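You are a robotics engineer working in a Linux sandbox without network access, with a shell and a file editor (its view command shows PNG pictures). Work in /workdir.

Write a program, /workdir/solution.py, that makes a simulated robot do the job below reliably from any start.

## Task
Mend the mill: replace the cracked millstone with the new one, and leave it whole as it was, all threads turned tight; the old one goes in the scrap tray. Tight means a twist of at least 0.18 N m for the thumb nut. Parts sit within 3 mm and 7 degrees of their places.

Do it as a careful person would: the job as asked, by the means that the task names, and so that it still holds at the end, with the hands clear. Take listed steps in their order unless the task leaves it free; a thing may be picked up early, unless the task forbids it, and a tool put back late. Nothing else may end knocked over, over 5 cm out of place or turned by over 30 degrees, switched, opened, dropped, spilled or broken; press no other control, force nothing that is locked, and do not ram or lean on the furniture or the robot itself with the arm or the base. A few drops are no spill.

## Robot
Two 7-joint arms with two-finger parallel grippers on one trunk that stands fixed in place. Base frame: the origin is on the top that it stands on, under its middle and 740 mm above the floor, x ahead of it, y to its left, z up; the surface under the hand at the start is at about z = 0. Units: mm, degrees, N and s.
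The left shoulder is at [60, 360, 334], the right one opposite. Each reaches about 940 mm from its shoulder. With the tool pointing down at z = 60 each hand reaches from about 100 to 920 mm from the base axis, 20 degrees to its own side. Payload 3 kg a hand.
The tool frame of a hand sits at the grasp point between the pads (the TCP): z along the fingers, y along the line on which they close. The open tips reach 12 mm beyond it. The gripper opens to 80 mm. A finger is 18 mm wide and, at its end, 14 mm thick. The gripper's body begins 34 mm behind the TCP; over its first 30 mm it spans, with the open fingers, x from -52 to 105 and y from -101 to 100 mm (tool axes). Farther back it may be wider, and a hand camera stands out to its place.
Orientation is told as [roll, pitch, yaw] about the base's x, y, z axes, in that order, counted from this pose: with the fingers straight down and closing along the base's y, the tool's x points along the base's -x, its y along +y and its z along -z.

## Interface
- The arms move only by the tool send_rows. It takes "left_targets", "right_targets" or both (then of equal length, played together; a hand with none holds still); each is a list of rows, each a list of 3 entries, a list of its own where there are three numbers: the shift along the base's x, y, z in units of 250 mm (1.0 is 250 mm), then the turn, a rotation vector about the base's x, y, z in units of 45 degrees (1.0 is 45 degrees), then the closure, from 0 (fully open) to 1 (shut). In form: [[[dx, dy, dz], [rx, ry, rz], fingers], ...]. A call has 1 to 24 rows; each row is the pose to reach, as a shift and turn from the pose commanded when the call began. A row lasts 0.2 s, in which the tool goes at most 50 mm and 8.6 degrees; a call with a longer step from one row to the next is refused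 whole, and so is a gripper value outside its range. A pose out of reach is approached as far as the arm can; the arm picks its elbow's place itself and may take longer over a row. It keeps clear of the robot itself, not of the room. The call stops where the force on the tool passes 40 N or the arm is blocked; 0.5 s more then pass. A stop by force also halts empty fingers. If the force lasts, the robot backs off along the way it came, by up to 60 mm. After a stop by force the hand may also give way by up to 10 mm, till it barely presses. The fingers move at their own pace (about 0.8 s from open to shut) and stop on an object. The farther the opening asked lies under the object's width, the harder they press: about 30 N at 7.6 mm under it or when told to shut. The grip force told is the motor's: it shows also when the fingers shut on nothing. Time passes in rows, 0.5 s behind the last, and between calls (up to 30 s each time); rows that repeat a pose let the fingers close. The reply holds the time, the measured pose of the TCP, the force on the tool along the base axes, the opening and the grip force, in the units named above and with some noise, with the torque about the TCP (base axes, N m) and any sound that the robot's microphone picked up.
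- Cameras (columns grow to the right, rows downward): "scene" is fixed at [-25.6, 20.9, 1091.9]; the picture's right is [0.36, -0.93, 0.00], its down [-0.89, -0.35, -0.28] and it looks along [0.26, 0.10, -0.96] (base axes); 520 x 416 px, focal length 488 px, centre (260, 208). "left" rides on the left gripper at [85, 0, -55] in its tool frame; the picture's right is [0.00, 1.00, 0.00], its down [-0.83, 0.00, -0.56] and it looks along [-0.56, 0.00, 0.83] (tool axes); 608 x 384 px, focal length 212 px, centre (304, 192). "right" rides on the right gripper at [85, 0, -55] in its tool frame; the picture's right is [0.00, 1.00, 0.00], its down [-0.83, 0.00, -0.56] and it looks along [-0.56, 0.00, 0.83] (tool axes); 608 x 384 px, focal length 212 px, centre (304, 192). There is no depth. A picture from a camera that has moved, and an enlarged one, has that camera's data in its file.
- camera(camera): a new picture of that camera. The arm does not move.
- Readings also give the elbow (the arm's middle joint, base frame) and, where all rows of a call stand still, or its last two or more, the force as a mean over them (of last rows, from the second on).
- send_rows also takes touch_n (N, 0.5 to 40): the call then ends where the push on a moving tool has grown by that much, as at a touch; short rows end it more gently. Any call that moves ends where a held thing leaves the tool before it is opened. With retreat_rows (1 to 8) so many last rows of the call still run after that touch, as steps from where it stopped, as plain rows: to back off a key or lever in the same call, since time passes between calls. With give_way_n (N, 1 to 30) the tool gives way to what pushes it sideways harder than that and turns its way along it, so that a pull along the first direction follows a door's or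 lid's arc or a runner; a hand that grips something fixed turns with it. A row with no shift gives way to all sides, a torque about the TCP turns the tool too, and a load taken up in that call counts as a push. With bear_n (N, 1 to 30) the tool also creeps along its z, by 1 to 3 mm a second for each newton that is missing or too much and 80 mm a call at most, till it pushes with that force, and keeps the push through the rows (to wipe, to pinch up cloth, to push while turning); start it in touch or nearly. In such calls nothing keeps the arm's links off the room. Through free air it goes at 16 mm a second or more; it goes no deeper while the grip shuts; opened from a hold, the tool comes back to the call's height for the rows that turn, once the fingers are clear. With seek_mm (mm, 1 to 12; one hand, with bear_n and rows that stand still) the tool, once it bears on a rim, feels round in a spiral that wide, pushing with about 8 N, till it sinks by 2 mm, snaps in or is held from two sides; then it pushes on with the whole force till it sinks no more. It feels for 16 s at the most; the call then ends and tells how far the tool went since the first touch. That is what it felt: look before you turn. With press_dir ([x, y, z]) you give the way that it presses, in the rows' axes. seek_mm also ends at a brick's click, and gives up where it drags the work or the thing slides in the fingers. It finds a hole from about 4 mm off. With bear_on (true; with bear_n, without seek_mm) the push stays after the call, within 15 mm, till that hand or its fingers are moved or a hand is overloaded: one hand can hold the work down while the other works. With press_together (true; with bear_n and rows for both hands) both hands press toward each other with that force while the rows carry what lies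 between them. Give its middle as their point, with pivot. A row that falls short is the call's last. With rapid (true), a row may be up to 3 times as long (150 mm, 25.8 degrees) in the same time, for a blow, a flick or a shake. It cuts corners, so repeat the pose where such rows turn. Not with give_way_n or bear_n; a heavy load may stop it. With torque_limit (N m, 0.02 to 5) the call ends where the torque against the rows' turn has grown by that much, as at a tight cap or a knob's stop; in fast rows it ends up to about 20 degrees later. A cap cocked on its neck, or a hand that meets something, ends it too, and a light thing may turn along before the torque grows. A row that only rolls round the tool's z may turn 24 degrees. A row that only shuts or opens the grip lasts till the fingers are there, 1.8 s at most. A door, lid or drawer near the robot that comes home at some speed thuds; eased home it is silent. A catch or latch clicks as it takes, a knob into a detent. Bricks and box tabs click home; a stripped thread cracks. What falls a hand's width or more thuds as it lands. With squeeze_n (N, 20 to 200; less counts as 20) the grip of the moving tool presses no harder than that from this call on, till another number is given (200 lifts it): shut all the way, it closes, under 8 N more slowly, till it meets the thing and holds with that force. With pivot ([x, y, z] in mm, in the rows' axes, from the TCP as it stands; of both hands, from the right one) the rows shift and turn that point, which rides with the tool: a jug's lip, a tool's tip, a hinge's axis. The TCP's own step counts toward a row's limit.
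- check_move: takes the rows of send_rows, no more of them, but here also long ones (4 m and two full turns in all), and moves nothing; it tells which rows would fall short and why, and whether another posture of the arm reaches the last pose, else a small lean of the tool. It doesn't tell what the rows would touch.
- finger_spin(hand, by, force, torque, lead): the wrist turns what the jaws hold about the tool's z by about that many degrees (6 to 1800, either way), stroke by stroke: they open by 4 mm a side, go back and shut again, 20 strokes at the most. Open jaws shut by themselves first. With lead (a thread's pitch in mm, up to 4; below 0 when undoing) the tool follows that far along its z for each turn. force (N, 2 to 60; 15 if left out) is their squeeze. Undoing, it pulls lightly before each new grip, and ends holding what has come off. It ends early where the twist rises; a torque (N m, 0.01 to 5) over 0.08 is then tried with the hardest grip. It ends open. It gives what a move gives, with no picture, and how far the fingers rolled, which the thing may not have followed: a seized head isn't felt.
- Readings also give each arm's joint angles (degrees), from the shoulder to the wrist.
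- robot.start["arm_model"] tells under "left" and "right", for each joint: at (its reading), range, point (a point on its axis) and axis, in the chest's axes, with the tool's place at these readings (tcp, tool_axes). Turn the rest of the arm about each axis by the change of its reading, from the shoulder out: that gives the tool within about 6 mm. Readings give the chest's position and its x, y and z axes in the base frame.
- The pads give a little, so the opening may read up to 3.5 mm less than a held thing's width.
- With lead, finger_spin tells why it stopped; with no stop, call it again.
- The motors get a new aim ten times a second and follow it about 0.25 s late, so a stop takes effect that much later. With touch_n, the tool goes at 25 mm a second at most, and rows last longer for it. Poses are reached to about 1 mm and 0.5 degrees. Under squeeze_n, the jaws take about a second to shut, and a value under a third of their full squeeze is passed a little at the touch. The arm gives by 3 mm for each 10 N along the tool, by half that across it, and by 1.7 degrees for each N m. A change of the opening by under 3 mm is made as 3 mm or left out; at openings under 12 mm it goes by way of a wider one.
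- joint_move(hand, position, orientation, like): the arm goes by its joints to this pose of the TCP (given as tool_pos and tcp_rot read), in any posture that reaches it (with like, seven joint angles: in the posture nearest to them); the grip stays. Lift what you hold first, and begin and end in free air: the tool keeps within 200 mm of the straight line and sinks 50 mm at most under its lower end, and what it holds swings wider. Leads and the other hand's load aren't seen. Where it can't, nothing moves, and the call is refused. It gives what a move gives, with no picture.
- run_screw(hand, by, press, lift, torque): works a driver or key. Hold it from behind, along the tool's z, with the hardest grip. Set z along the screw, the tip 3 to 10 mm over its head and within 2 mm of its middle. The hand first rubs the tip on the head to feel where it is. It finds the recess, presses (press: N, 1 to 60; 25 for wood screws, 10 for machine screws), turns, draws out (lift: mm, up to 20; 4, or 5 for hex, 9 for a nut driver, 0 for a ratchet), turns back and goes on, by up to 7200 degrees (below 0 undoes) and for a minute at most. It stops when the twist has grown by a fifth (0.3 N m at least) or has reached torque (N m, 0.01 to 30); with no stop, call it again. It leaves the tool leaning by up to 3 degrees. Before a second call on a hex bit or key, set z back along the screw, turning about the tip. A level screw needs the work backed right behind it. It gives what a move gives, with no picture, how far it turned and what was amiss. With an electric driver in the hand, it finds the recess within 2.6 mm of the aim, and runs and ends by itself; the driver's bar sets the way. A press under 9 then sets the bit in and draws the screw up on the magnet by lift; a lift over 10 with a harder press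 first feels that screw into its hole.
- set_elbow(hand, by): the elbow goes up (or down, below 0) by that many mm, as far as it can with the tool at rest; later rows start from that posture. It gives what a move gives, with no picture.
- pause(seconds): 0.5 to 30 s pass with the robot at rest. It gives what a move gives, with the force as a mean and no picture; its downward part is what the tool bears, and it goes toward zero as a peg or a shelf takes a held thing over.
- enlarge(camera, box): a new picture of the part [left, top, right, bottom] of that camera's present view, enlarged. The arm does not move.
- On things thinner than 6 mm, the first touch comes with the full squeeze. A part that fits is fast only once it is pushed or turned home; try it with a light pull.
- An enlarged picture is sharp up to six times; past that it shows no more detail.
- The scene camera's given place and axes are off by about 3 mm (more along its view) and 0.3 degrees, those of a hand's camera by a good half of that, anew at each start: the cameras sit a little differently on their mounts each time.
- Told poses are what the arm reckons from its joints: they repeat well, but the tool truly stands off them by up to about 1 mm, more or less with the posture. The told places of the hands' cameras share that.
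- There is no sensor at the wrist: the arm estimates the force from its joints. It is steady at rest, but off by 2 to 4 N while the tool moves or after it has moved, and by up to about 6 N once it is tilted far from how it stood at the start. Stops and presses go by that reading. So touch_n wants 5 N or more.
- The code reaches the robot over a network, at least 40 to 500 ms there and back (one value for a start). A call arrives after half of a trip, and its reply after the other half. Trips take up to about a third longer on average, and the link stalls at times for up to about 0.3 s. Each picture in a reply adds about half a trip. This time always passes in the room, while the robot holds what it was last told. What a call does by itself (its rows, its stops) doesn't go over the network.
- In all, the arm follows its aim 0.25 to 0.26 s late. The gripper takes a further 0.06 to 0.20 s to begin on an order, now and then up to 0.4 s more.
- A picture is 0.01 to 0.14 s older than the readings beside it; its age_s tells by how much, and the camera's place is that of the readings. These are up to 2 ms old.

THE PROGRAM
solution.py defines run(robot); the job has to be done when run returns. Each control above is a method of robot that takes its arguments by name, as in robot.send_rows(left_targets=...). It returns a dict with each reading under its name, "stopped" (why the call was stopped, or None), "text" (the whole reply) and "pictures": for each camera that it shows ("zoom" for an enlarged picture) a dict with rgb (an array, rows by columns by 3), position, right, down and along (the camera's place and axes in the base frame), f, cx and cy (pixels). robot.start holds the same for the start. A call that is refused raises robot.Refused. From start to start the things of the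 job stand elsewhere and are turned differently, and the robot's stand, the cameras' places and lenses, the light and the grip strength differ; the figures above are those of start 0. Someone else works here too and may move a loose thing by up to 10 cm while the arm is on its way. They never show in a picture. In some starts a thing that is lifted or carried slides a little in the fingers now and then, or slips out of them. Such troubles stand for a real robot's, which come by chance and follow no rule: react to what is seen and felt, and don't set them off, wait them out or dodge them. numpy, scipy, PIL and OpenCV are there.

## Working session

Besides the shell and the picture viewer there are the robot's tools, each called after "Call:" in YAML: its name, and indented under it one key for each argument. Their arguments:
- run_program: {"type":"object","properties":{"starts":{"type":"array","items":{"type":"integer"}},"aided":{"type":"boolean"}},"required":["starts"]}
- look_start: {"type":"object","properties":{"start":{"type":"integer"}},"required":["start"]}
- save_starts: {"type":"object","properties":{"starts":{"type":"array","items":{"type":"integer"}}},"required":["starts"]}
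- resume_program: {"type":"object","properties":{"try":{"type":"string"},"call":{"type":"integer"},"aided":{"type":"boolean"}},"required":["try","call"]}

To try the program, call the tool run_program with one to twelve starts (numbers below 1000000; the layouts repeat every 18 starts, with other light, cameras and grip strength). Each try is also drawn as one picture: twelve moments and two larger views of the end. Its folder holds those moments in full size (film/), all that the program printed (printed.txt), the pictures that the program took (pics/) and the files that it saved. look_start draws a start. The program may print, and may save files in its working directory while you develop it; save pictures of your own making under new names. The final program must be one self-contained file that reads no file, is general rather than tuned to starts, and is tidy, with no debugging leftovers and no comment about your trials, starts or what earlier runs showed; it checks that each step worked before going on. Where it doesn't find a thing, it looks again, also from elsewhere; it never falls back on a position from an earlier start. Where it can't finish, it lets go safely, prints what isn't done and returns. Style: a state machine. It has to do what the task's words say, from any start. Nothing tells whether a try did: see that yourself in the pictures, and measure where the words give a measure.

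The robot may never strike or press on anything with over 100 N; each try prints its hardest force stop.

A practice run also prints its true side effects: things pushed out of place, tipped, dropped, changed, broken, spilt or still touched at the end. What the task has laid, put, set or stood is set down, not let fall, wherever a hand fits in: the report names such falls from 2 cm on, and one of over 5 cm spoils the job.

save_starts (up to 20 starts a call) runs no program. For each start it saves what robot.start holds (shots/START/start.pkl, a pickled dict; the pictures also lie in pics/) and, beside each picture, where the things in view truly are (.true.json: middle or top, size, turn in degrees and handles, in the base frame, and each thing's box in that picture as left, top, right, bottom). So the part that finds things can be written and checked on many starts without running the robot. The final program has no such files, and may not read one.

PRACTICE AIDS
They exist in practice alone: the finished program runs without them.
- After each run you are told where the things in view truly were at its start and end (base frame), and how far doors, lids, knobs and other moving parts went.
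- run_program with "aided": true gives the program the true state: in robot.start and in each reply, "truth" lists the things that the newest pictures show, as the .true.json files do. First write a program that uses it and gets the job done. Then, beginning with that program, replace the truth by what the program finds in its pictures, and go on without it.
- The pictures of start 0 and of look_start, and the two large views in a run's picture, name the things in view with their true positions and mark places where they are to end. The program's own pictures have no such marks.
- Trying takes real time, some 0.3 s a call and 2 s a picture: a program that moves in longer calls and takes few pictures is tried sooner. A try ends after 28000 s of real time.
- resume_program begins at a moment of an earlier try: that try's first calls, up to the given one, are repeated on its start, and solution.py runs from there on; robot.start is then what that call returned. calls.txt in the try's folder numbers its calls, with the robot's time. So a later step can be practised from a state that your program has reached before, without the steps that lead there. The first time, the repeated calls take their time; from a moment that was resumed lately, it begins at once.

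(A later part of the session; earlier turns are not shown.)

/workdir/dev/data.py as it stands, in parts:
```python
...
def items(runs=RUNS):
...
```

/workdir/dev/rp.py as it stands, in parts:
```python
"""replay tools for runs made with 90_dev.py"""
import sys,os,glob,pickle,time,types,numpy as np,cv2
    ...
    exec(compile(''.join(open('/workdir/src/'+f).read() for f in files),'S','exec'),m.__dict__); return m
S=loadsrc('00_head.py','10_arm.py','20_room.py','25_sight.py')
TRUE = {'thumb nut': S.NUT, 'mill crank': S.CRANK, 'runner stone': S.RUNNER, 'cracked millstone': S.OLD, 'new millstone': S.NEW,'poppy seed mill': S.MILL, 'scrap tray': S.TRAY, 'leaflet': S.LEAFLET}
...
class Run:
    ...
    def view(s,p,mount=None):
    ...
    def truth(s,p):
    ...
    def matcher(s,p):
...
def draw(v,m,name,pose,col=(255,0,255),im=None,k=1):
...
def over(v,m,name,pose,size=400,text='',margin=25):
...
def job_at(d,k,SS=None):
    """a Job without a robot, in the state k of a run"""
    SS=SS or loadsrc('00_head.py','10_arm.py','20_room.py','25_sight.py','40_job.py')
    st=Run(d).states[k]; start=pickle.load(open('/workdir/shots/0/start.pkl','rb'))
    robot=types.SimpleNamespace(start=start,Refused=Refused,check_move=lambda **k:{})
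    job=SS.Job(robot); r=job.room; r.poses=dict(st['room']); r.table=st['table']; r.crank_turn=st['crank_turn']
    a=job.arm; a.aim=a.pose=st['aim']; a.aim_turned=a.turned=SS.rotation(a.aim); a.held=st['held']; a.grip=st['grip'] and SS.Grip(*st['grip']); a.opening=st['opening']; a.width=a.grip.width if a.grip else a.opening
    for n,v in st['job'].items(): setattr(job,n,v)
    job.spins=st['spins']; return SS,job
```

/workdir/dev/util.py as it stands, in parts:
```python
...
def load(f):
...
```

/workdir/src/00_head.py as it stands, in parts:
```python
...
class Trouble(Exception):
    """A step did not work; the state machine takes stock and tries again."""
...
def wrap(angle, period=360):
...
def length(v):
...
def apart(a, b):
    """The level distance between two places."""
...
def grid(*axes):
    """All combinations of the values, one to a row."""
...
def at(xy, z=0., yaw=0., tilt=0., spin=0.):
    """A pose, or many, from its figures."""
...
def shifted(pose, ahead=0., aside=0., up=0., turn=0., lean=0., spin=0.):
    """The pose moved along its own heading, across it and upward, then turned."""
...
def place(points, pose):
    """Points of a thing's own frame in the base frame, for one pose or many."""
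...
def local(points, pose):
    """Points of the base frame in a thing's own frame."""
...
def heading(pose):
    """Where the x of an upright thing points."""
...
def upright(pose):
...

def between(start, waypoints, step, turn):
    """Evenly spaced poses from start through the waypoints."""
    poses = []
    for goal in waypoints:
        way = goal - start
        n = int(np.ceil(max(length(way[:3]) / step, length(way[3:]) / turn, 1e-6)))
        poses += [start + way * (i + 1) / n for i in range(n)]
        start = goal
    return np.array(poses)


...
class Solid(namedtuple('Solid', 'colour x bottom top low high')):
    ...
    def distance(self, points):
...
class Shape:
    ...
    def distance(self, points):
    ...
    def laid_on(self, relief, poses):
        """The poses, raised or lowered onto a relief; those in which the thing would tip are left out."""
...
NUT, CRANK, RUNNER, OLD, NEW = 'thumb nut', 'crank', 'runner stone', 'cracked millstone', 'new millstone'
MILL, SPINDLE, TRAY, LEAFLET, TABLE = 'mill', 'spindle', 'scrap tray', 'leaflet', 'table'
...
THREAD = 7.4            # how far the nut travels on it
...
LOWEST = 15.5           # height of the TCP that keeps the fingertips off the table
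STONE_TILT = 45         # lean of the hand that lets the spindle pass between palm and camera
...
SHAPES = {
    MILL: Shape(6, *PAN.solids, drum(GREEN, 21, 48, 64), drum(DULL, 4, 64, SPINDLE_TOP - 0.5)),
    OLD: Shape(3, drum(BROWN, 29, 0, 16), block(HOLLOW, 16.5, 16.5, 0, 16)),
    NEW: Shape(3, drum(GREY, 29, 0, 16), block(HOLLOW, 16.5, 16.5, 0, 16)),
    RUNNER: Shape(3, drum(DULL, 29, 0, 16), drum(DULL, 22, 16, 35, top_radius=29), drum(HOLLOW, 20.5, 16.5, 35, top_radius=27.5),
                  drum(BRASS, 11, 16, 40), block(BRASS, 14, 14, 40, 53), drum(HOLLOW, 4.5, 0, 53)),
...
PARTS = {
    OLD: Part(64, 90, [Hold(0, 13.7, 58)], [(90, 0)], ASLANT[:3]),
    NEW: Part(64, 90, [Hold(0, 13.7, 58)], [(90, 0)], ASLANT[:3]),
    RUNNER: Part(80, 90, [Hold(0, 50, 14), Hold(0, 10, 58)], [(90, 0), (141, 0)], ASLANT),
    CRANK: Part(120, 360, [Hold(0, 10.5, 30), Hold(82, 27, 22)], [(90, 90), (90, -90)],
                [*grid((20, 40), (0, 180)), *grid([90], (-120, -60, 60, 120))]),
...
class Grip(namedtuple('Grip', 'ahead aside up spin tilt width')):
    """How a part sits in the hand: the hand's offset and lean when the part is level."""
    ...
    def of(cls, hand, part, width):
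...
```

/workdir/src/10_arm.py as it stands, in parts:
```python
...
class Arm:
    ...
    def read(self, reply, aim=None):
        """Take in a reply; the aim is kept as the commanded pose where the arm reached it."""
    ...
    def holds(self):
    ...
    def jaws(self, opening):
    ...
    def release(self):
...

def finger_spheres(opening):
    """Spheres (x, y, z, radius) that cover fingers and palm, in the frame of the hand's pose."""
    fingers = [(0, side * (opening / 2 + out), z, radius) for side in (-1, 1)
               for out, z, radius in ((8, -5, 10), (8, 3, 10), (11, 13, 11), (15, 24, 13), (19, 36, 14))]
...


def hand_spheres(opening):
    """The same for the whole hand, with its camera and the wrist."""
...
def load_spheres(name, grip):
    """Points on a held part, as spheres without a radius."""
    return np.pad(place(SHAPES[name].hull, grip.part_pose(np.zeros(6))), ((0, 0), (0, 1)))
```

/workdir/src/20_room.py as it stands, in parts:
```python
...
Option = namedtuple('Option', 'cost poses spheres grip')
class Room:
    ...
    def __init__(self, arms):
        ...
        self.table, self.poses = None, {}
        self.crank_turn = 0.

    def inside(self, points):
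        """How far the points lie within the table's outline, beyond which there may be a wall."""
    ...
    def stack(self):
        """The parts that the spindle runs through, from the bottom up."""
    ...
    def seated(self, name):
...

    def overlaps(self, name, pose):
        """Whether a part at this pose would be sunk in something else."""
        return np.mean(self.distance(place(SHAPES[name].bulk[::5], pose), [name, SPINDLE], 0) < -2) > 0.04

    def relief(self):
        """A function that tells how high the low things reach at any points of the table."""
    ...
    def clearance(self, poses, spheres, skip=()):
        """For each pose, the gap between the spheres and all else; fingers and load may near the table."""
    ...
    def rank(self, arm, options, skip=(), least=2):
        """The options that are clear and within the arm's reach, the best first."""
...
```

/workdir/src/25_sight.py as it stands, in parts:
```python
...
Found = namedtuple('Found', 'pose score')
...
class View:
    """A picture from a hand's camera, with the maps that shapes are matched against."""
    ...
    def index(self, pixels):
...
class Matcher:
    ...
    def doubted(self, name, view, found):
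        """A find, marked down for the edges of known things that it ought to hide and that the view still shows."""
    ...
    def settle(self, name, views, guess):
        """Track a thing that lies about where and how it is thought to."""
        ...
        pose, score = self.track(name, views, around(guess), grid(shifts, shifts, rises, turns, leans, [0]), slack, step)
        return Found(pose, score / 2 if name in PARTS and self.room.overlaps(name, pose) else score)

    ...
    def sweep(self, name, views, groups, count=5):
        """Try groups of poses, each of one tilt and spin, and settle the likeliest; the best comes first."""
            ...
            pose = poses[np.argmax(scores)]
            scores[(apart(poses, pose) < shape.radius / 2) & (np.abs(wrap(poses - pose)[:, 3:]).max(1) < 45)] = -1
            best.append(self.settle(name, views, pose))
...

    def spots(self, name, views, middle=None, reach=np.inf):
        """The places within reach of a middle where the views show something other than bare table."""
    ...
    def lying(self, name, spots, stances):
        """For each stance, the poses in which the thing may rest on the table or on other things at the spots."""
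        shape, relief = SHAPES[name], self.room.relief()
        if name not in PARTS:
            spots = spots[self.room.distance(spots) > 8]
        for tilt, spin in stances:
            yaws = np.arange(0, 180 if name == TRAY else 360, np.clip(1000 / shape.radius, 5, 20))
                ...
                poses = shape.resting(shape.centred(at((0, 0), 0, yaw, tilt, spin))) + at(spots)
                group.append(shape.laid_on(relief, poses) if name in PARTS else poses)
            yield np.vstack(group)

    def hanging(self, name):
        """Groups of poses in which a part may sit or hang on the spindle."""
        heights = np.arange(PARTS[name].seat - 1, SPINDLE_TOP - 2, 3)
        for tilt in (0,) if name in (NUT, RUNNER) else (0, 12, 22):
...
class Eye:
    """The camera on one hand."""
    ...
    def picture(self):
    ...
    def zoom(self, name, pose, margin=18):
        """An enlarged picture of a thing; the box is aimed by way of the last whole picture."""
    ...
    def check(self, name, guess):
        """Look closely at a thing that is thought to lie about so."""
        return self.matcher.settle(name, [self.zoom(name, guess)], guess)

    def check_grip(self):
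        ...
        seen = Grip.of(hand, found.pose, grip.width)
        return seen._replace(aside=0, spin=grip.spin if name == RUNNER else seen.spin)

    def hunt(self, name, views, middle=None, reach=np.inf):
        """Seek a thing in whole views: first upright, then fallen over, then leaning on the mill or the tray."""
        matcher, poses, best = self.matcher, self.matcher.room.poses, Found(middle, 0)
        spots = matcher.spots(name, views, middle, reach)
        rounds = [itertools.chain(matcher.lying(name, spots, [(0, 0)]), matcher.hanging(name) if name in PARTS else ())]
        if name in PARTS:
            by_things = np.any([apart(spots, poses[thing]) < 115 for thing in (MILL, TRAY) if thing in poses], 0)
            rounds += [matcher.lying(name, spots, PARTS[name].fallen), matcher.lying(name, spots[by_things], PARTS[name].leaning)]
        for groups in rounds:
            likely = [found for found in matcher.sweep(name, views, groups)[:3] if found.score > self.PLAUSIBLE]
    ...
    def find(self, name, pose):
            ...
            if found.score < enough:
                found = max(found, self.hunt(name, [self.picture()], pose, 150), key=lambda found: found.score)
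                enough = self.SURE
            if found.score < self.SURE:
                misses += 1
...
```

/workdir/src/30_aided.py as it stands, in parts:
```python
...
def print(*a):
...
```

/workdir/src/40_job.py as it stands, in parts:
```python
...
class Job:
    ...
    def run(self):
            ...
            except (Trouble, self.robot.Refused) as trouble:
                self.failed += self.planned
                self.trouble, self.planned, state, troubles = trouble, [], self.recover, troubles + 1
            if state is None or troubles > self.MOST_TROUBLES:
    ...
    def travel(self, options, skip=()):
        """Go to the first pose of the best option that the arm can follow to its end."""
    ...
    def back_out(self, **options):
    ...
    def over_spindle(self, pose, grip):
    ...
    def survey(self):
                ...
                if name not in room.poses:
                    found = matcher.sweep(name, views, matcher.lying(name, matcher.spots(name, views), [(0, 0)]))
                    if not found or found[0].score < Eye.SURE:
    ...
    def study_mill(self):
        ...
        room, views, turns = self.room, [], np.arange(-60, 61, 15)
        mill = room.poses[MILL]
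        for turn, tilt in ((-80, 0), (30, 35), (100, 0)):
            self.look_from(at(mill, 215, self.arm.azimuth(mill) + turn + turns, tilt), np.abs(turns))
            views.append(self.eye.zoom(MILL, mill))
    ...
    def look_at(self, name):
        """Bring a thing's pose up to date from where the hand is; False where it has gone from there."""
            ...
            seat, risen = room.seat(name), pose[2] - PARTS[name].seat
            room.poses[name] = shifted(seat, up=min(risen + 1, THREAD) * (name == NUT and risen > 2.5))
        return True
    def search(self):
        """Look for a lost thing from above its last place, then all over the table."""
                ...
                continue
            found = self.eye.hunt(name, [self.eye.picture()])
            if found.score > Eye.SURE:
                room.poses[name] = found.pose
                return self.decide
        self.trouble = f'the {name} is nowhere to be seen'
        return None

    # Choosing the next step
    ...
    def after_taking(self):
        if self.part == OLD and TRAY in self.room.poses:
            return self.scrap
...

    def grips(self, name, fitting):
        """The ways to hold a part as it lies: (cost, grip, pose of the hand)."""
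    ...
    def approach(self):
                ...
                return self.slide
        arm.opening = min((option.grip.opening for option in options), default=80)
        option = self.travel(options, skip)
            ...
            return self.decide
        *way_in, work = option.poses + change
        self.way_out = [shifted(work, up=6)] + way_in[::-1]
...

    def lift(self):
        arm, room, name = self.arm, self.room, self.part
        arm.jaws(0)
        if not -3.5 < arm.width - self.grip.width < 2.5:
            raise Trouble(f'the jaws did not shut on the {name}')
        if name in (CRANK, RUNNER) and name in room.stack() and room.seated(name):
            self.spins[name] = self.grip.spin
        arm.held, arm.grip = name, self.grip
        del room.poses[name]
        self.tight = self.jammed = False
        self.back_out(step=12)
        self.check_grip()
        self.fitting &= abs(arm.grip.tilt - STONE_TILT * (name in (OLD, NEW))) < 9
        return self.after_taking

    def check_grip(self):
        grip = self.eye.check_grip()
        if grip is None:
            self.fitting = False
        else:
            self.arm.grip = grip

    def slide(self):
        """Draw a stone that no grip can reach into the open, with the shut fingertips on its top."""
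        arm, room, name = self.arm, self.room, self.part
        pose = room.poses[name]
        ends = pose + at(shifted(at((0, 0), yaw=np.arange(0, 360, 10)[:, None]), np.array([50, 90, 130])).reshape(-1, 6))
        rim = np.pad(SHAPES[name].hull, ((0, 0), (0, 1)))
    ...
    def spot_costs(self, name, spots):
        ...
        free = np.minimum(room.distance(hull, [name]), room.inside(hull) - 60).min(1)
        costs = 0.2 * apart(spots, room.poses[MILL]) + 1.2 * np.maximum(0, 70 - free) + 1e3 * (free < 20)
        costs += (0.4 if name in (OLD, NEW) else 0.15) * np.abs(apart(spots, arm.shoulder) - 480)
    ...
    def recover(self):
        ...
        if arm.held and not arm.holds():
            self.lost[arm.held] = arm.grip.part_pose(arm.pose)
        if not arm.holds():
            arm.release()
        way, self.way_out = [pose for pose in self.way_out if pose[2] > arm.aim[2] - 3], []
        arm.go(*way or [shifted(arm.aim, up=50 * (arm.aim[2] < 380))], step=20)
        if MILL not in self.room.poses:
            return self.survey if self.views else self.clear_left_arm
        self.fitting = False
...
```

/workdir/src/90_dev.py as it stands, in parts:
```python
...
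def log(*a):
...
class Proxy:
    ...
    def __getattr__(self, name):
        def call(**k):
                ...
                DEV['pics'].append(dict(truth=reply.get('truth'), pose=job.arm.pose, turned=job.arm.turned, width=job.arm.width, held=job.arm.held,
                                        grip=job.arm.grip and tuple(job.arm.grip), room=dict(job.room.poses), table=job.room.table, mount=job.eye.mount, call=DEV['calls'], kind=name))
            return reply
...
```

View /workdir/m.png

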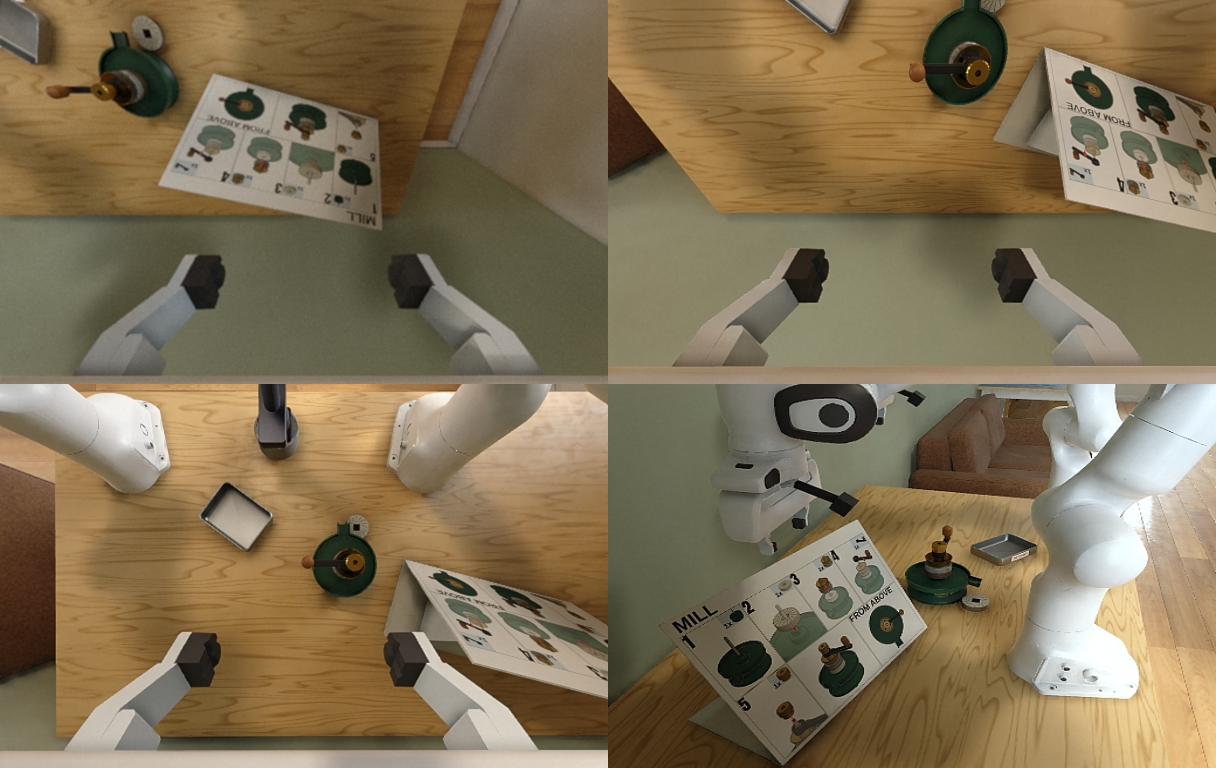

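```bash
cd /workdir && cat > /tmp/a.py <<'E'
import sys,json; sys.path.insert(0,'/workdir/dev')
from rp import *
r=Run('021_start51')
import pickle
st=pickle.load(open('/workdir/shots/15/start.pkl','rb')) if os.path.exists('/workdir/shots/15/start.pkl') else None
print(os.listdir('/workdir/shots'))
print([t for t in r.P[0]['truth'] if t['name']=='leaflet'], [t for t in r.P[2]['truth'] if t['name']=='leaflet'])
m=r.matcher(3)
pic=load(r.files[0]); 
arm0=types.SimpleNamespace(pose=S.at((330,520),520),turned=np.eye(3),width=80,held=None,grip=None)
v0=S.View(pic,arm0,np.zeros(6)); v0.rgb=pic['rgb']
views=[v0,r.view(2),r.view(3)]
m.room.poses=dict(r.P[3]['room']); m.room.table=r.P[3]['table']; m.room.poses.pop(S.LEAFLET)
f=m.sweep(S.LEAFLET,views,m.lying(S.LEAFLET,m.spots(S.LEAFLET,views),[(0,0)]))
for x in f: print(x)
t=m.settle(S.LEAFLET,views,S.at((440,484),0,255)); print(t)
rows=[]
for pose in (f[0].pose,t.pose):
    rows.append(np.hstack([draw(v,m,S.LEAFLET,pose) for v in views]))
cv2.imwrite('/workdir/m.png',np.vstack(rows))
E
python /tmp/a.py
```

```text
['3', '8', '5', '17', '9', '2', '11', '13', '6', '14', '7', '0', '10', '15', '12', '16', '4', '1']
[] []
Found(pose=array([462.9, 564.4,   0. , 254.7,  -0. ,  -0. ]), score=np.float64(0.3667561135816375))
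Found(pose=array([427.9, 433.4,   0. , 254.3,  -0. ,  -0. ]), score=np.float64(0.35616121958797814))
Found(pose=array([273.4, 622. ,  -0. , 255.2,   0. ,   0. ]), score=np.float64(0.24652034730072248))
Found(pose=array([441.9, 482. ,  -0. ,  76.1,  -0. ,   0. ]), score=np.float64(0.24433510866909763))
Found(pose=array([571.4, 534. ,  -0. ,  73.7,   0. ,  -0. ]), score=np.float64(0.23345865950682085))
Found(pose=array([439.5, 483.2,   0. , 255.1,  -0. ,   0. ]), score=np.float64(0.5571556770976728))
```

```bash
cd /workdir && ls runs/017_start18 runs/017_start18/pics | head -24; grep -h "sweep leaflet" runs/02[01]_*/log.txt | cut -c19-160; python - <<'E'
import pickle
d=pickle.load(open('/workdir/runs/017_start18/dev.pkl','rb')); print(d.keys(), d['pics'][0].keys() if 'pics' in d else None)
E
```

```text
runs/017_start18:
calls.txt
film
film.png
log.pkl
log.txt
pics
printed.txt
solution.py

runs/017_start18/pics:
000_left.json
000_left.png
000_right.json
000_right.png
000_scene.json
000_scene.png
002_left.json
002_left.png
008_right.json
008_right.png
011_right.json
011_right.png
014_zoom.json
    sweep leaflet [0.45, 0.28, 0.23, 0.21, 0.09] [598.8 467.8   0.  274.5   0.   -0. ] ERR [-0.2  0.8  0. ] yaw 0.5 truetilt 0 2.8s
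    sweep leaflet [0.44, 0.29, 0.28, 0.16, 0.0] [548.9 330.6   0.  270.1   0.    0. ] ERR [1.9 3.6 0. ] yaw 1.1 truetilt 0 2.6s
    sweep leaflet [0.56, 0.33, 0.32, 0.28, 0.23] [545.4 362.8   0.  252.4   0.    0. ] ERR [-1.6 -0.2  0. ] yaw 0.4 truetilt 0 3.5s
    sweep leaflet [0.51, 0.33, 0.29, 0.28, 0.0] [595.9  24.3   0.  211.2   0.    0. ] ERR [-0.1 -0.7  0. ] yaw 0.2 truetilt 0 2.9s
    sweep leaflet [0.57, 0.45, 0.31, 0.26, 0.0] [576.4 389.    0.  280.9   0.    0. ] ERR [ 0.4 11.   0. ] yaw -0.1 truetilt 0 3.6s
    sweep leaflet [0.64, 0.36, 0.3, 0.27, 0.05] [490.9 354.4   0.  282.5  -0.   -0. ] ERR [-1.1  0.4  0. ] yaw 0.5 truetilt 0 3.2s
    sweep leaflet [0.54, 0.31, 0.28, 0.12, 0.11] [570.5 283.4   0.  267.2   0.    0. ] ERR [0.5 1.4 0. ] yaw 0.2 truetilt 0 3.7s
    sweep leaflet [0.52, 0.31, 0.29, 0.06, 0.06] [573.3 289.9   0.  266.8   0.    0. ] ERR [-0.7  0.9  0. ] yaw -0.2 truetilt 0 3.4s
    sweep leaflet [0.63, 0.39, 0.24, 0.24, 0.23] [471.8 583.9   0.  265.2   0.    0. ] ERR [0.8 0.9 0. ] yaw 0.2 truetilt 0 3.0s
    sweep leaflet [0.49, 0.3, 0.26, 0.24, 0.09] [605.7 151.1   0.  224.4  -0.    0. ] ERR [0.7 0.1 0. ] yaw 0.4 truetilt 0 3.1s
    sweep leaflet [0.41, 0.22, 0.21, 0.2, 0.08] [559.7 277.6   0.  258.8   0.    0. ] ERR [-0.3 -0.4  0. ] yaw 0.8 truetilt 0 3.1s
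    sweep leaflet [0.37, 0.36, 0.25, 0.24, 0.23] [462.9 564.4   0.  254.7  -0.   -0. ] ERR [22.9 80.4  0. ] yaw -0.3 truetilt 0 3.6s
    sweep leaflet [0.61, 0.45, 0.33, 0.3, 0.3] [549.3 449.4   0.  266.2   0.    0. ] ERR [4.3 1.4 0. ] yaw 0.2 truetilt 0 3.4s
    sweep leaflet [0.58, 0.37, 0.3, 0.29, 0.09] [510.2 434.9   0.  277.9  -0.   -0. ] ERR [ 1.2 -1.1  0. ] yaw -0.1 truetilt 0 4.5sTraceback (most recent call last):
  File "<stdin>", line 2, in <module>
FileNotFoundError: [Errno 2] No such file or directory: '/workdir/runs/017_start18/dev.pkl'
```

```bash
cd /workdir && for r in runs/021_*; do echo == $r; python - "$r" <<'E'
import sys,re,numpy as np
for l in open(sys.argv[1]+'/log.txt'):
    if 'in_fingers' in l:
        a,b=[np.array(x.split(),float) for x in re.findall(r'\[([^\]c]*)\]',l)[:2]]
        d=b-a; d[3]=(d[3]+180)%360-180
        if np.abs(d[[0,2]]).max()>2.2 or abs(d[4])>5 or float(re.search(r' (-?\d\.\d\d) ',l).group(1))<.3: print(re.sub(' +',' ',l)[:150].rstrip())
    if 'TROUBLE' in l and 'slip' in l: print(l.rstrip()[:100])
E
done
```

```text
== runs/021_start27
[ 149.1 c 81 p 14] TROUBLE the crank slipped out of the fingers
[ 191.6 c109 p 20] TROUBLE the cracked millstone slipped out of the fingers
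[ 208.1 c123 p 24] in_fingers cracked millstone 0.23 [ 3.1 1.8 16. 134.7 51.9 58. ] -> [ 4.3 1.4 25.5 135.4 51.4 58. ] ERR [ 0.2 2.2 -10.3] yaw 10.4 t
[ 290.6 c180 p 40] in_fingers crank 0.53 [ -0. -0. 14.5 -180. -0. 30. ] -> [ -2.3 0.1 16.8 179.9 2.2 30. ] ERR [-1.9 1.5 -1.4] yaw -0.9 truetilt 0 0.1
[ 346.2 c213 p 48] in_fingers crank 0.43 [ 0.3 0. 15.7 -179.8 4.5 30. ] -> [ 1.1 -0. 15.2 179.9 11. 30. ] ERR [-1.9 3.3 5.4] yaw 0.1 truetilt 9 0.1s
== runs/021_start31
[ 166.1 c 86 p 19] TROUBLE the crank slipped out of the fingers
== runs/021_start38
[ 241.6 c150 p 30] TROUBLE the runner stone slipped out of the fingers
[ 259.9 c164 p 34] TROUBLE the runner stone slipped out of the fingers
[ 280.1 c179 p 39] in_fingers runner stone 0.57 [ 0. 0. 54. -0. 0. 14.] -> [-0.5 -0.4 60.8 0.2 0.1 14. ] ERR [0.7 0.8 0.3] yaw 0.6 truetilt 0 0.2s
[ 289.9 c182 p 39] TROUBLE the runner stone slipped out of the fingers
== runs/021_start40
[ 198.0 c108 p 27] TROUBLE the runner stone slipped out of the fingers
[ 279.1 c158 p 41] TROUBLE the runner stone slipped out of the fingers
[ 341.5 c199 p 53] in_fingers crank 0.34 [ -1.1 0. 15.2 -179.2 3.9 30. ] -> [ -4.2 -0.6 19.2 -178.9 8.2 30. ] ERR [-0.6 5.3 -3.6] yaw 0.5 truetilt 0 0
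== runs/021_start41
[ 290.0 c174 p 42] in_fingers crank 0.57 [ 0. 0. 14.5 180. 0. 30. ] -> [ -2.4 0.2 16.9 -179.9 1.6 30. ] ERR [-1.1 2.5 -1.2] yaw 0.3 truetilt 0 0.1s
[ 394.7 c231 p 58] in_fingers crank 0.55 [ 0.8 0. 14. -179.8 5.3 30. ] -> [ 1.5 0.1 11.5 179.9 10.8 30. ] ERR [-0.5 3.7 2.9] yaw 0.5 truetilt 6 0.1s
[ 506.5 c293 p 76] in_fingers crank 0.50 [ 0. 0. 15.7 179.7 0.9 30. ] -> [ 1. 0.1 15. 179.7 6.1 30. ] ERR [-0.1 3. 1.4] yaw 0.5 truetilt 4 0.2s
[ 542.0 c308 p 80] in_fingers thumb nut 0.46 [ -0. 0. 21. -90. -0. 30.] -> [ -3. 0.2 23. -90. 2.1 30. ] ERR [ 0.5 2.8 -1.4] yaw -0.0 truetilt 0 0.2s
== runs/021_start43
[ 222.2 c110 p 19] in_fingers cracked millstone 0.66 [ 2.8 0. 16.5 179. 45. 58. ] -> [ 1.9 0.1 18.8 179.7 44.1 58. ] ERR [-0.5 0.3 -2.2] yaw -0.0 true
[ 349.2 c186 p 41] in_fingers thumb nut 0.55 [ 0. -0. 21. -162.1 0. 30. ] -> [ -3. -0.1 22.2 -162.1 -1.4 30. ] ERR [-0.1 0.9 -0.6] yaw -0.2 truetilt 0
== runs/021_start44
[ 163.1 c106 p 26] in_fingers new millstone 0.29 [ 2.8 -0. 16.6 84.9 44.6 58. ] -> [ 2.3 -0.1 16.5 83.8 45.3 58. ] ERR [103.1 6. 182.5] yaw 27.9 truet
== runs/021_start47
[ 162.6 c102 p 25] in_fingers new millstone 0.25 [ 2.8 -0. 16.5 -163.1 45. 58. ] -> [ 2.9 -0.2 16.8 -162.7 44. 58. ] ERR [ 35.8 -109.6 179.7] yaw -14.
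== runs/021_start48
[ 165.8 c 81 p 13] in_fingers crank 0.57 [ 0. 0. 14.5 180. 0. 30. ] -> [ -0.6 0.5 13.7 178.6 7.8 30. ] ERR [0.8 4.1 4.4] yaw -0.1 truetilt 7 0.2s
[ 348.0 c193 p 45] TROUBLE the thumb nut slipped out of the fingers
== runs/021_start51
== runs/021_start52
[ 199.2 c134 p 29] TROUBLE the new millstone slipped out of the fingers
[ 233.3 c165 p 38] in_fingers new millstone 0.57 [ 2.8 0. 16.5 40.7 45. 58. ] -> [ 2.3 0.6 19. 39. 45.2 58. ] ERR [ 2.3 -0.6 -2.4] yaw 0.4 truetilt 0
[ 288.7 c209 p 50] in_fingers crank 0.43 [ -1.4 0. 15.2 178.6 0.9 30. ] -> [ -3.8 0.7 18.1 178.8 3.5 30. ] ERR [ 1.1 4.4 -3.1] yaw 0.3 truetilt 0 0.2s
== runs/021_start53
```

```bash
cd /workdir && cp -r src old/src_021 && python - <<'E'
import re
def sub(f,a,b,n=1):
    s=open('src/'+f).read(); assert s.count(a)>=1,(f,a); assert n!=1 or s.count(a)==1,(f,a,s.count(a)); open('src/'+f,'w').write(s.replace(a,b))
# ---- head
sub('00_head.py','''def between(start, waypoints''','''def carried(pose, start, end):
    """Where a pose goes when it is shifted and yawed along with another."""
    point = place([pose[:3] - start[:3]], at(end, end[2], end[3] - start[3]))[0]
    return at(point, point[2], pose[3] + end[3] - start[3], *pose[4:])


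def between(start, waypoints''')
s=open('src/00_head.py').read().rstrip('\n')+'''


class Pinch(namedtuple('Pinch', 'hand part width')):
    """A hold at any angle, good only for moving a part as it lies: the poses of both as it is taken."""

    opening = property(lambda self: min(80, self.width + 12))
    least_lean = property(lambda self: self.part[4])
    spin = property(lambda self: self.part[5])

    def hand_pose(self, part):
        return carried(self.hand, self.part, part)

    def part_pose(self, hand):
        return carried(self.part, self.hand, hand)
'''
open('src/00_head.py','w').write(s)
# ---- arm
sub('10_arm.py','''    return np.pad(place(SHAPES[name].hull, grip.part_pose(np.zeros(6))), ((0, 0), (0, 1)))''',
'''    part = at((0, 0), tilt=grip.least_lean, spin=grip.spin)
    return np.pad(local(place(SHAPES[name].hull, part), grip.hand_pose(part)), ((0, 0), (0, 1)))''')
# ---- room
sub('20_room.py','''        self.crank_turn = 0.
''','''        self.crank_turn = 0.
        self.handled = set()    # the parts that may have fallen over
''')
sub('20_room.py','''    def overlaps(self, name, pose):
        """Whether a part at this pose would be sunk in something else."""
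        return np.mean(self.distance(place(SHAPES[name].bulk[::5], pose), [name, SPINDLE], 0) < -2) > 0.04
''','''    def possible(self, name, pose):
        """Whether a part at this pose would rest on something, and not be sunk in it."""
        bulk, hull = place(SHAPES[name].bulk[::5], pose), place(SHAPES[name].hull, pose)
        borne = self.threaded(pose) or min(hull[:, 2].min(), self.distance(hull, [name], 10).min()) < 6
        return borne and np.mean(self.distance(bulk, [name, SPINDLE], 0) < -2) < 0.04
''')
# ---- sight
sub('25_sight.py','''score / 2 if name in PARTS and self.room.overlaps(name, pose) else score)''','''score if name not in PARTS or self.room.possible(name, pose) else score / 2)''')
sub('25_sight.py','''(apart(poses, pose) < shape.radius / 2)''','''(apart(poses, pose) < min(shape.radius / 2, 45))''')
sub('25_sight.py','''        """Groups of poses in which a part may sit or hang on the spindle."""
        heights''','''        """Groups of poses in which a part may sit or hang on the spindle, above what is there."""
        if any(PARTS[other].seat >= PARTS[name].seat for other in self.room.stack()):
            return
        heights''')
sub('25_sight.py','''        return self.matcher.settle(name, [self.zoom(name, guess)], guess)
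''','''        view = self.zoom(name, guess)
        return self.matcher.doubted(name, view, self.matcher.settle(name, [view], guess))
''')
sub('25_sight.py','''        return seen._replace(aside=0, spin=grip.spin if name == RUNNER else seen.spin)
''','''        return seen._replace(aside=0, spin=grip.spin + wrap(seen.spin - grip.spin) * (name != RUNNER))
''')
s=open('src/25_sight.py').read()
a=s.index('    def hunt(self'); b=s.index('        for groups in rounds:')
s=s[:a]+'''    def hunt(self, name, views, middle=None, reach=np.inf):
        """Seek a thing in whole views: on the spindle, upright, fallen over, then leaning on the mill or the tray."""
        matcher, room, best = self.matcher, self.matcher.room, Found(middle, 0)
        spots = matcher.spots(name, views, middle, reach)
        rounds = [matcher.hanging(name)] * (name in PARTS) + [matcher.lying(name, spots, [(0, 0)])]
        if name in room.handled:
            by_things = np.any([apart(spots, room.poses[thing]) < 115 for thing in (MILL, TRAY) if thing in room.poses], 0)
            rounds += [matcher.lying(name, spots, PARTS[name].fallen), matcher.lying(name, spots[by_things], PARTS[name].leaning)]
'''+s[b:]
open('src/25_sight.py','w').write(s)
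sub('25_sight.py','''                found = max(found, self.hunt(name, [self.picture()], pose, 150), key=lambda found: found.score)
                enough = self.SURE
''','''                other, enough = self.hunt(name, [self.picture()], pose, 150), self.SURE
                if other.score > found.score + 0.04 * (found.score > self.SURE):
                    found = other
''')
# ---- job
J='40_job.py'
sub(J,'''                self.failed += self.planned
                self.trouble, self.planned, state, troubles = trouble, [], self.recover, troubles + 1''','''                self.trouble, state, troubles = trouble, self.recover, troubles + 1''')
sub(J,'''            self.lost[arm.held] = arm.grip.part_pose(arm.pose)
        if not arm.holds():
            arm.release()
        way, self.way_out = [pose for pose in self.way_out if pose[2] > arm.aim[2] - 3], []
''','''            self.lost[arm.held] = arm.grip.part_pose(arm.pose)
        else:
            self.failed += self.planned
        if not arm.holds():
            arm.release()
        way, self.way_out, self.planned = [pose for pose in self.way_out if pose[2] > arm.aim[2] - 3], [], []
''')
sub(J,'''matcher.spots(name, views), [(0, 0)]))''','''matcher.spots(name, views), [(0, 0)]), 8)''')
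sub(J,'''up=min(risen + 1, THREAD) * (name == NUT and risen > 2.5))''','''up=min(risen, THREAD) * (name == NUT and risen > 3.2))''')
sub(J,'''        mill = room.poses[MILL]
        places = place(grid((0, -380, 380), (-230, 230), [0]), room.table)
        for target in [last, mill] + sorted(''','''        places, best = place(grid((0, -380, 380), (-230, 230), [0]), room.table), Found(last, 0)
        for target in [last, room.poses[MILL]] + sorted(''')
sub(J,'''            found = self.eye.hunt(name, [self.eye.picture()])
            if found.score > Eye.SURE:
                room.poses[name] = found.pose
                return self.decide
        self.trouble = f'the {name} is nowhere to be seen'
        return None
''','''            best = max(best, self.eye.hunt(name, [self.eye.picture()]), key=lambda found: found.score)
            if best.score > Eye.PLAIN:
                break
        if best.score < Eye.SURE:
            self.trouble = f'the {name} is nowhere to be seen'
            return None
        room.poses[name] = best.pose
        return self.decide
''')
sub(J,'''        if self.part == OLD and TRAY in self.room.poses:''','''        if self.part == OLD and TRAY in self.room.poses and isinstance(self.arm.grip, Grip):''')
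s=open('src/'+J).read()
a=s.index('    def grips(self'); b=s.index('        *way_in, work = option.poses + change')
s=s[:a]+'''    def grips_at(self, name, yaws, holds, tilts):
        """Grips that can right a part: (cost, grip, pose of the hand)."""
        pose = self.room.poses[name]
        for yaw, hold, tilt in itertools.product(yaws, holds, tilts):
            work = hand_on(place([(hold.x, 0, hold.z)], pose)[0], yaw, tilt)
            grip = Grip.of(work, pose, hold.width)
            cost = abs(tilt) / 5 + 2 * abs(grip.least_lean) + abs(wrap(grip.spin, 180)) * (name == CRANK and upright(pose))
            yield cost + 40 * (abs(wrap(grip.spin - self.spins.get(name, grip.spin))) > 5), grip, work

    def fitting_grips(self, name):
        """Those that serve on the spindle."""
        pose = self.room.poses[name]
        if not upright(pose) and not self.room.threaded(pose):
            return []
        spins = {CRANK: 180 + np.arange(-30, 31, 15), RUNNER: range(0, 360, 90)}
        yaws = heading(pose) - spins[name] if name in spins else range(0, 360, 10)
        return self.grips_at(name, yaws, PARTS[name].holds[:1], [STONE_TILT * (name in (OLD, NEW))])

    def loose_grips(self, name):
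        """Those that serve to set a part down better than it lies."""
        pose = self.room.poses[name]
        yaws = range(0, 360, 10) if abs(wrap(pose[4], 180)) < 7 else pose[3] + np.array([0, 180])
        return self.grips_at(name, yaws, PARTS[name].holds[name == RUNNER:], range(-25, 51, 15))

    def pinches(self, name):
        """Holds from any side that the jaws fit, in the same form."""
        pose = self.room.poses[name]
        bulk = place(SHAPES[name].bulk, pose)
        for yaw, hold, tilt in itertools.product(range(0, 360, 15), PARTS[name].holds, (-25, 0, 25, 45)):
            work = hand_on(place([(hold.x, 0, hold.z)], pose)[0], yaw, tilt)
            x, y, z = local(bulk, work).T
            across = y[(np.abs(x) < 10) & (np.abs(z) < 13)]
            if len(across) and np.ptp(across) < 68:
                work, width = shifted(work, aside=(across.min() + across.max()) / 2), np.ptp(across) + 2
                yield abs(tilt) / 5 + 2 * width, Pinch(work, pose, width), work

    def ways_to_take(self, name, grips):
        room, options = self.room, []
        for cost, grip, work in grips:
            hand = hand_spheres(grip.opening)
            if np.any(SHAPES[name].distance(local(place(hand[:, :3], work), room.poses[name])) < hand[:, 3]):
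                continue
            if name in room.stack():
                options.append(Option(cost, [self.over_spindle(work, grip), work], hand, grip))
                continue
            for out in (0, 60):
                poses = [shifted(work, out, up=65), shifted(work, out, up=6), work]
                free = room.clearance(between(work, poses[::-1], 8, 8), load_spheres(name, grip), [name])
                if free.min() >= min(6, free[0] - 0.5 - 2 * (work[2] > 60)) and free[-3:].min() >= 6:
                    options.append(Option(cost + out / 6, poses, hand, grip))
        return options

    def approach(self):
        """Bring the open jaws round the part, looking at it on the way."""
        arm, room, name = self.arm, self.room, self.part
        threaded, pose = name in room.stack(), room.poses[name]
        skip = room.stack() + [SPINDLE] if threaded else [name]
        kinds = [self.fitting_grips, self.loose_grips, self.pinches][name == OLD and not threaded:]
        for least, grips in itertools.product((7, 2), kinds):
            if least < 7 and name in (OLD, NEW) and upright(pose) and pose[2] < 2:
                return self.slide
            options = self.ways_to_take(name, grips(name))
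            if threaded or room.rank(arm, options, skip, least):
                break
        else:
            self.lost[name] = room.poses.pop(name)
            raise Trouble(f'the fingers cannot get at the {name}')
        self.fitting = grips == self.fitting_grips
        arm.opening = max((option.grip.opening for option in options), default=80)
        option = self.travel(options, skip)
        was_seated = threaded and room.seated(name)
        if not self.look_at(name) or threaded != (name in room.stack()) or threaded and was_seated < room.seated(name):
            return self.decide
        changes = [(wrap(work - option.poses[-1]), grip) for _, grip, work in grips(name)]
        change, self.grip = min(changes, key=lambda pair: length(pair[0]), default=(np.full(6, 99), None))
        if length(change) > 7:
            return self.decide
'''+s[b:]
a=s.index('    def lift(self'); b=s.index('    def slide(self')
s=s[:a]+'''    def lift(self):
        arm, room, name, grip = self.arm, self.room, self.part, self.grip
        room.handled.add(name)
        arm.jaws(0)
        if isinstance(grip, Pinch) and arm.width > 5:
            grip = grip._replace(width=arm.width)
        if not -3.5 < arm.width - grip.width < 2.5:
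            raise Trouble(f'the jaws did not shut on the {name}')
        if name in (CRANK, RUNNER) and name in room.stack() and room.seated(name):
            self.spins[name] = grip.spin
        arm.held, arm.grip = name, grip
        del room.poses[name]
        self.tight = self.jammed = False
        self.back_out(step=12)
        if isinstance(grip, Grip):
            self.check_grip()
        self.fitting = self.fitting and abs(arm.grip.tilt - STONE_TILT * (name in (OLD, NEW))) < 9
        return self.after_taking

    def check_grip(self):
        """See how the part sits in the fingers; one that has slid far is not fitted from this grip."""
        grip = self.eye.check_grip()
        if grip is None or length(np.subtract(grip[:3], self.grip[:3])) > 5:
            self.fitting = False
        self.arm.grip = grip or self.arm.grip

'''+s[b:]
open('src/'+J,'w').write(s)
sub('10_arm.py','''def finger_spheres(opening):''','''def hand_on(point, yaw, tilt):
    """The pose of a hand whose pads have a point between their middles, as far as the table allows."""
    point = place([(0, 0, 4)], at(point, point[2], yaw, tilt))[0]
    return at(point, max(point[2], LOWEST - (tilt == 0)), yaw, tilt)


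def finger_spheres(opening):''')
sub(J,'''costs = 0.2 * apart(spots, room.poses[MILL]) + 1.2''','''costs = 0.1 * (apart(spots, room.poses[MILL]) + apart(spots, arm.aim)) + 1.2''')
sub('90_dev.py',"grip=job.arm.grip and tuple(job.arm.grip), room","grip=job.arm.grip and tuple(job.arm.grip), handled=set(job.room.handled), room")
E
sed -i 's/grip=l\[.grip.\] and S.Grip(\*l\[.grip.\])/grip=l["grip"] and (S.Grip if len(l["grip"])==6 else S.Pinch)(*l["grip"])/; s/room.table=s.P\[p-1\]\[.table.\]; return/room.table=s.P[p-1]["table"]; room.handled=s.P[p-1].get("handled",set(S.PARTS)); return/' dev/rp.py
./build.sh 00_head.py 10_arm.py 20_room.py 25_sight.py 40_job.py 90_dev.py; grep -n "handled\|Pinch" dev/rp.py | cut -c1-80
```

```text
30:        l=s.P[p-1]; return types.SimpleNamespace(pose=l['pose'],turned=l['tur
40:        room=S.Room([B(-360),B(360)]); room.poses=dict(s.P[p-1]['room']); roo
```

```bash
cd /workdir && python - <<'E'
def sub(f,a,b):
    s=open('src/'+f).read(); assert s.count(a)==1,(f,a,s.count(a)); open('src/'+f,'w').write(s.replace(a,b))
sub('40_job.py','arm.opening = max((option','arm.opening = min((option')
sub('40_job.py','''            cost = abs(tilt) / 5 + 2 * abs(grip.least_lean) + abs(wrap(grip.spin, 180)) * (name == CRANK and upright(pose))
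''','''            cost = abs(tilt) / 5 + 2 * abs(grip.least_lean) + (name == CRANK) * (hold.x / 3 or abs(wrap(grip.spin, 180)))
''')
E
cat > dev/t_survey.py <<'E'
from rp import *
for d in sys.argv[1:]:
    r=Run(d); m=r.matcher(3); room=m.room; room.poses={}; room.table=None; room.handled=set()
    pic=load(r.files[0]); v0=S.View(pic,types.SimpleNamespace(pose=S.at((330,520),520),turned=np.eye(3),width=80,held=None,grip=None),np.zeros(6))
    views=[v0,r.view(2),r.view(3)]; T=r.truth(len(r.P)); T0=r.truth(4); out=[]
    room.poses={k:v for k,v in r.P[3]['room'].items() if k!=S.LEAFLET}; room.table=r.P[3]['table']
    t=time.time(); f=m.sweep(S.LEAFLET,views,m.lying(S.LEAFLET,m.spots(S.LEAFLET,views),[(0,0)]),8); room.poses[S.LEAFLET]=f[0].pose
    out.append(f"leaf {f[0].score:.2f} d{(f[0].pose-r.P[3]['room'][S.LEAFLET])[:2]} {time.time()-t:.0f}s")
    for n in (S.TRAY,S.NEW):
        f=m.sweep(n,views,m.lying(n,m.spots(n,views),[(0,0)])); room.poses[n]=f[0].pose
        out.append(f"{n[:5]} {[round(float(x.score),2) for x in f[:3]]} {(f[0].pose-T0[n])[:3]}")
    print(d,*out,flush=True)
E
cd dev; (python t_survey.py 020_start0 020_start1 021_start27 021_start31 021_start38 021_start40 021_start41 > /tmp/o1 &  python t_survey.py 021_start43 021_start44 021_start47 021_start48 021_start51 021_start52 021_start53 > /tmp/o2; wait); cat /tmp/o1 /tmp/o2
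```

```text
020_start0 leaf 0.44 d[ 0.  -0.3] 3s scrap [0.55, 0.35, 0.34] [ 1.8 -1.8 -0. ] new m [0.56, 0.32, 0.15] [-1.2 -0.6 -0. ]
020_start1 leaf 0.45 d[0.1 0.2] 3s scrap [0.61, 0.37, 0.31] [ 1.8  1.4 -0. ] new m [0.51, 0.38, 0.17] [-0.9  1.8  0. ]
021_start27 leaf 0.56 d[-0.1 -0.5] 3s scrap [0.64, 0.33, 0.25] [ 0.1 -0.3 -0. ] new m [0.52, 0.39, 0.14] [-1.6 -1.8  0. ]
021_start31 leaf 0.51 d[-0.  -0.1] 3s scrap [0.56, 0.32, 0.26] [ 1.7 -2.6 -0. ] new m [0.57, 0.41, 0.0] [ 0.1 -0.8  0. ]
021_start38 leaf 0.57 d[-0.  0.] 4s scrap [0.63, 0.3, 0.3] [-0.5  3.6 -0. ] new m [0.56, 0.37, 0.0] [-1.7  4.1  0. ]
021_start40 leaf 0.64 d[0. 0.] 3s scrap [0.54, 0.28, 0.27] [ 2.1 -0.1 -0. ] new m [0.55, 0.36, 0.15] [-0.2 -1.6 -0. ]
021_start41 leaf 0.54 d[1.1 5.4] 4s scrap [0.57, 0.37, 0.28] [ 2.5 -1.2  0. ] new m [0.56, 0.36, 0.21] [-0.6  0.2  0. ]
021_start43 leaf 0.53 d[0.1 0.3] 3s scrap [0.59, 0.28, 0.0] [-1.1  1.2  0. ] new m [0.56, 0.34, 0.0] [-1.9  0.2  0. ]
021_start44 leaf 0.63 d[0. 0.] 3s scrap [0.67, 0.63, 0.31] [ 1.8  1.  -0. ] new m [0.16, 0.0, 0.0] [ 180.1 -316.6    1.8]
021_start47 leaf 0.48 d[ 0. -0.] 3s scrap [0.64, 0.35, 0.33] [ 1.4 -1.8  0. ] new m [0.43, 0.4, 0.0] [ 0.  -0.3  0. ]
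021_start48 leaf 0.41 d[0. 0.] 3s scrap [0.58, 0.35, 0.27] [2.4 1.6 0. ] new m [0.51, 0.36, 0.0] [ 0.3 -2.5  0. ]
021_start51 leaf 0.56 d[-23.7 -81.1] 4s scrap [0.58, 0.32, 0.32] [-0.2 -2.1 -0. ] new m [0.37, 0.33, 0.15] [ 1.4 -2.6  0. ]
021_start52 leaf 0.61 d[-0.  -0.1] 3s scrap [0.59, 0.36, 0.35] [ 4.8  1.6 -0. ] new m [0.43, 0.4, 0.17] [-34.2 101.2 103.2]
021_start53 leaf 0.58 d[0. 0.] 4s scrap [0.72, 0.38, 0.37] [ 0.  -0.8 -0. ] new m [0.56, 0.47, 0.19] [-1.   0.3  0. ]
```

```bash
cd /workdir && cat > dev/t_checks.py <<'E'
from rp import *
import re,collections
res=collections.defaultdict(list)
for d in sys.argv[1:]:
    r=Run(d)
    for l in open(r.d+'/log.txt'):
        g=re.match(r'\[.*p *(\d+)\]    check (.*) (-?\d\.\d\d) \[(.*?)\] ERR \[(.*?)\]',l)
        if not g: continue
        p,n,sc=int(g[1]),g[2],float(g[3]); pose=np.array(g[4].split(),float); err=np.array(g[5].split(),float)
        if np.abs(err).max()>5: continue
        m=r.matcher(p); v=r.view(p); f=m.settle(n,[v],pose); f2=m.doubted(n,v,f)
        res[n,m.room.threaded(pose)].append((f.score,f2.score,(f.pose-pose+np.r_[err,0,0,0])[2]))
        if f2.score<.36: print(d,p,n,sc,round(f.score,2),round(f2.score,2),pose,m.room.possible(n,f.pose) if n in S.PARTS else '')
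for k,v in res.items():
    v=np.array(v); print(k,len(v),'plain',np.percentile(v[:,0]*100,[0,10,50]),'doubted',np.percentile(v[:,1]*100,[0,10,50]),'dz',np.percentile(v[:,2],[0,50,100]))
E
cd dev; python t_checks.py 020_start0 020_start1 021_start27 021_start31 021_start38 021_start40 021_start41 021_start43 021_start48 021_start52 021_start53
```

```text
020_start0 122 thumb nut 0.56 0.29 0.1 [359.4  99.6 133.  -90.7   0.   -0. ] False
020_start1 31 thumb nut 0.52 0.24 0.13 [260.  150.  133.6 -90.7   0.   -0. ] False
021_start27 50 crank 0.12 0.15 -0.26 [360.5  -0.3 120.4 257.4   0.2  -0. ] True
021_start41 50 crank 0.14 0.2 0.12 [360.2  -0.2 120.7 286.4  -0.2   0. ] True
021_start48 47 thumb nut 0.26 0.19 0.19 [470.6 -49.6   0.    0.   -0.    0. ] True
('scrap tray', np.False_) 34 plain [50.  55.8 62.2] doubted [50.  55.8 61. ] dz [-0. -0.  0.]
('new millstone', np.False_) 43 plain [38.1 50.7 61.9] doubted [38.1 50.7 61.9] dz [-0. -0.  0.]
('thumb nut', np.True_) 25 plain [24.2 40.3 50.7] doubted [10.2 38.8 48.4] dz [-0.8 -0.1  1.7]
('thumb nut', np.False_) 37 plain [18.5 42.2 51.6] doubted [18.5 42.2 51.6] dz [-4.  0.  0.]
('crank', np.True_) 45 plain [15.1 46.8 57. ] doubted [-26.1  41.8  52.9] dz [-2.1  1.3 10.4]
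('crank', np.False_) 44 plain [45.8 49.8 55.6] doubted [45.8 49.8 55.6] dz [-0. -0.  0.]
('runner stone', np.True_) 29 plain [60.2 62.  65.7] doubted [51.4 53.8 55. ] dz [-0.3  0.2  0.7]
('runner stone', np.False_) 45 plain [59.2 61.3 66.2] doubted [59.2 61.1 66.2] dz [-0.5 -0.5 -0.5]
('cracked millstone', np.True_) 13 plain [59.2 60.5 65.7] doubted [59.2 60.5 65.7] dz [-1.8 -0.9  0.5]
('cracked millstone', np.False_) 28 plain [53.8 60.6 66.1] doubted [53.8 60.6 66.1] dz [-3.7 -1.7 -1.3]
('new millstone', np.True_) 11 plain [51.2 59.6 63.4] doubted [51.2 59.6 63.4] dz [-1.7 -0.7  0.1]
```

```bash
cd /workdir && python - <<'E'
def sub(f,a,b):
    s=open('src/'+f).read(); assert s.count(a)==1,(f,a,s.count(a)); open('src/'+f,'w').write(s.replace(a,b))
sub('25_sight.py','''        shape, relief = SHAPES[name], self.room.relief()
        if name not in PARTS:
            spots = spots[self.room.distance(spots) > 8]
''','''        shape, relief, handled = SHAPES[name], self.room.relief(), name in self.room.handled
        spots = spots[apart(spots, self.room.poses[MILL]) > 15 if handled else self.room.distance(spots) > 8]
''')
sub('25_sight.py','shape.laid_on(relief, poses) if name in PARTS else poses','shape.laid_on(relief, poses) if handled else poses')
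sub('25_sight.py','''may rest on the table or on other things at the spots."""''','''may rest at the spots: on the table or, once handled, on other things."""''')
E
cat > /tmp/a.py <<'E'
import sys; sys.path.insert(0,'/workdir/dev')
from rp import *
ims=[]
for d,p,pose in (('020_start0',122,[359.4,99.6,133,-90.7,0,0]),('020_start1',31,[260,150,133.6,-90.7,0,0])):
    r=Run(d); m=r.matcher(p); v=r.view(p); pose=np.array(pose); f=m.settle(S.NUT,[v],pose); print(f, m.room.poses.get(S.CRANK), r.P[p-1]['pose'])
    ims+= [over(v,m,S.NUT,pose,380),over(v,m,S.NUT,f.pose,380)]
cv2.imwrite('/workdir/m.png',np.hstack(ims))
E
python /tmp/a.py
```

```text
Found(pose=array([359.4,  99.5, 134. , -90.7,  -0. ,  -0. ]), score=np.float64(0.2905484188692179)) [357.5 105.  131.2 290.   23.6 -15.3] [359.7 100.2 199.8  79.9   0.1   0. ]
Found(pose=array([259.6, 150.5, 133.7, -90.7,  -0. ,   0. ]), score=np.float64(0.2416720567062908)) [262.  154.3 129.  247.1  16.4  17.9] [260.2 149.7 200.7 120.2  -0.    0. ]
```

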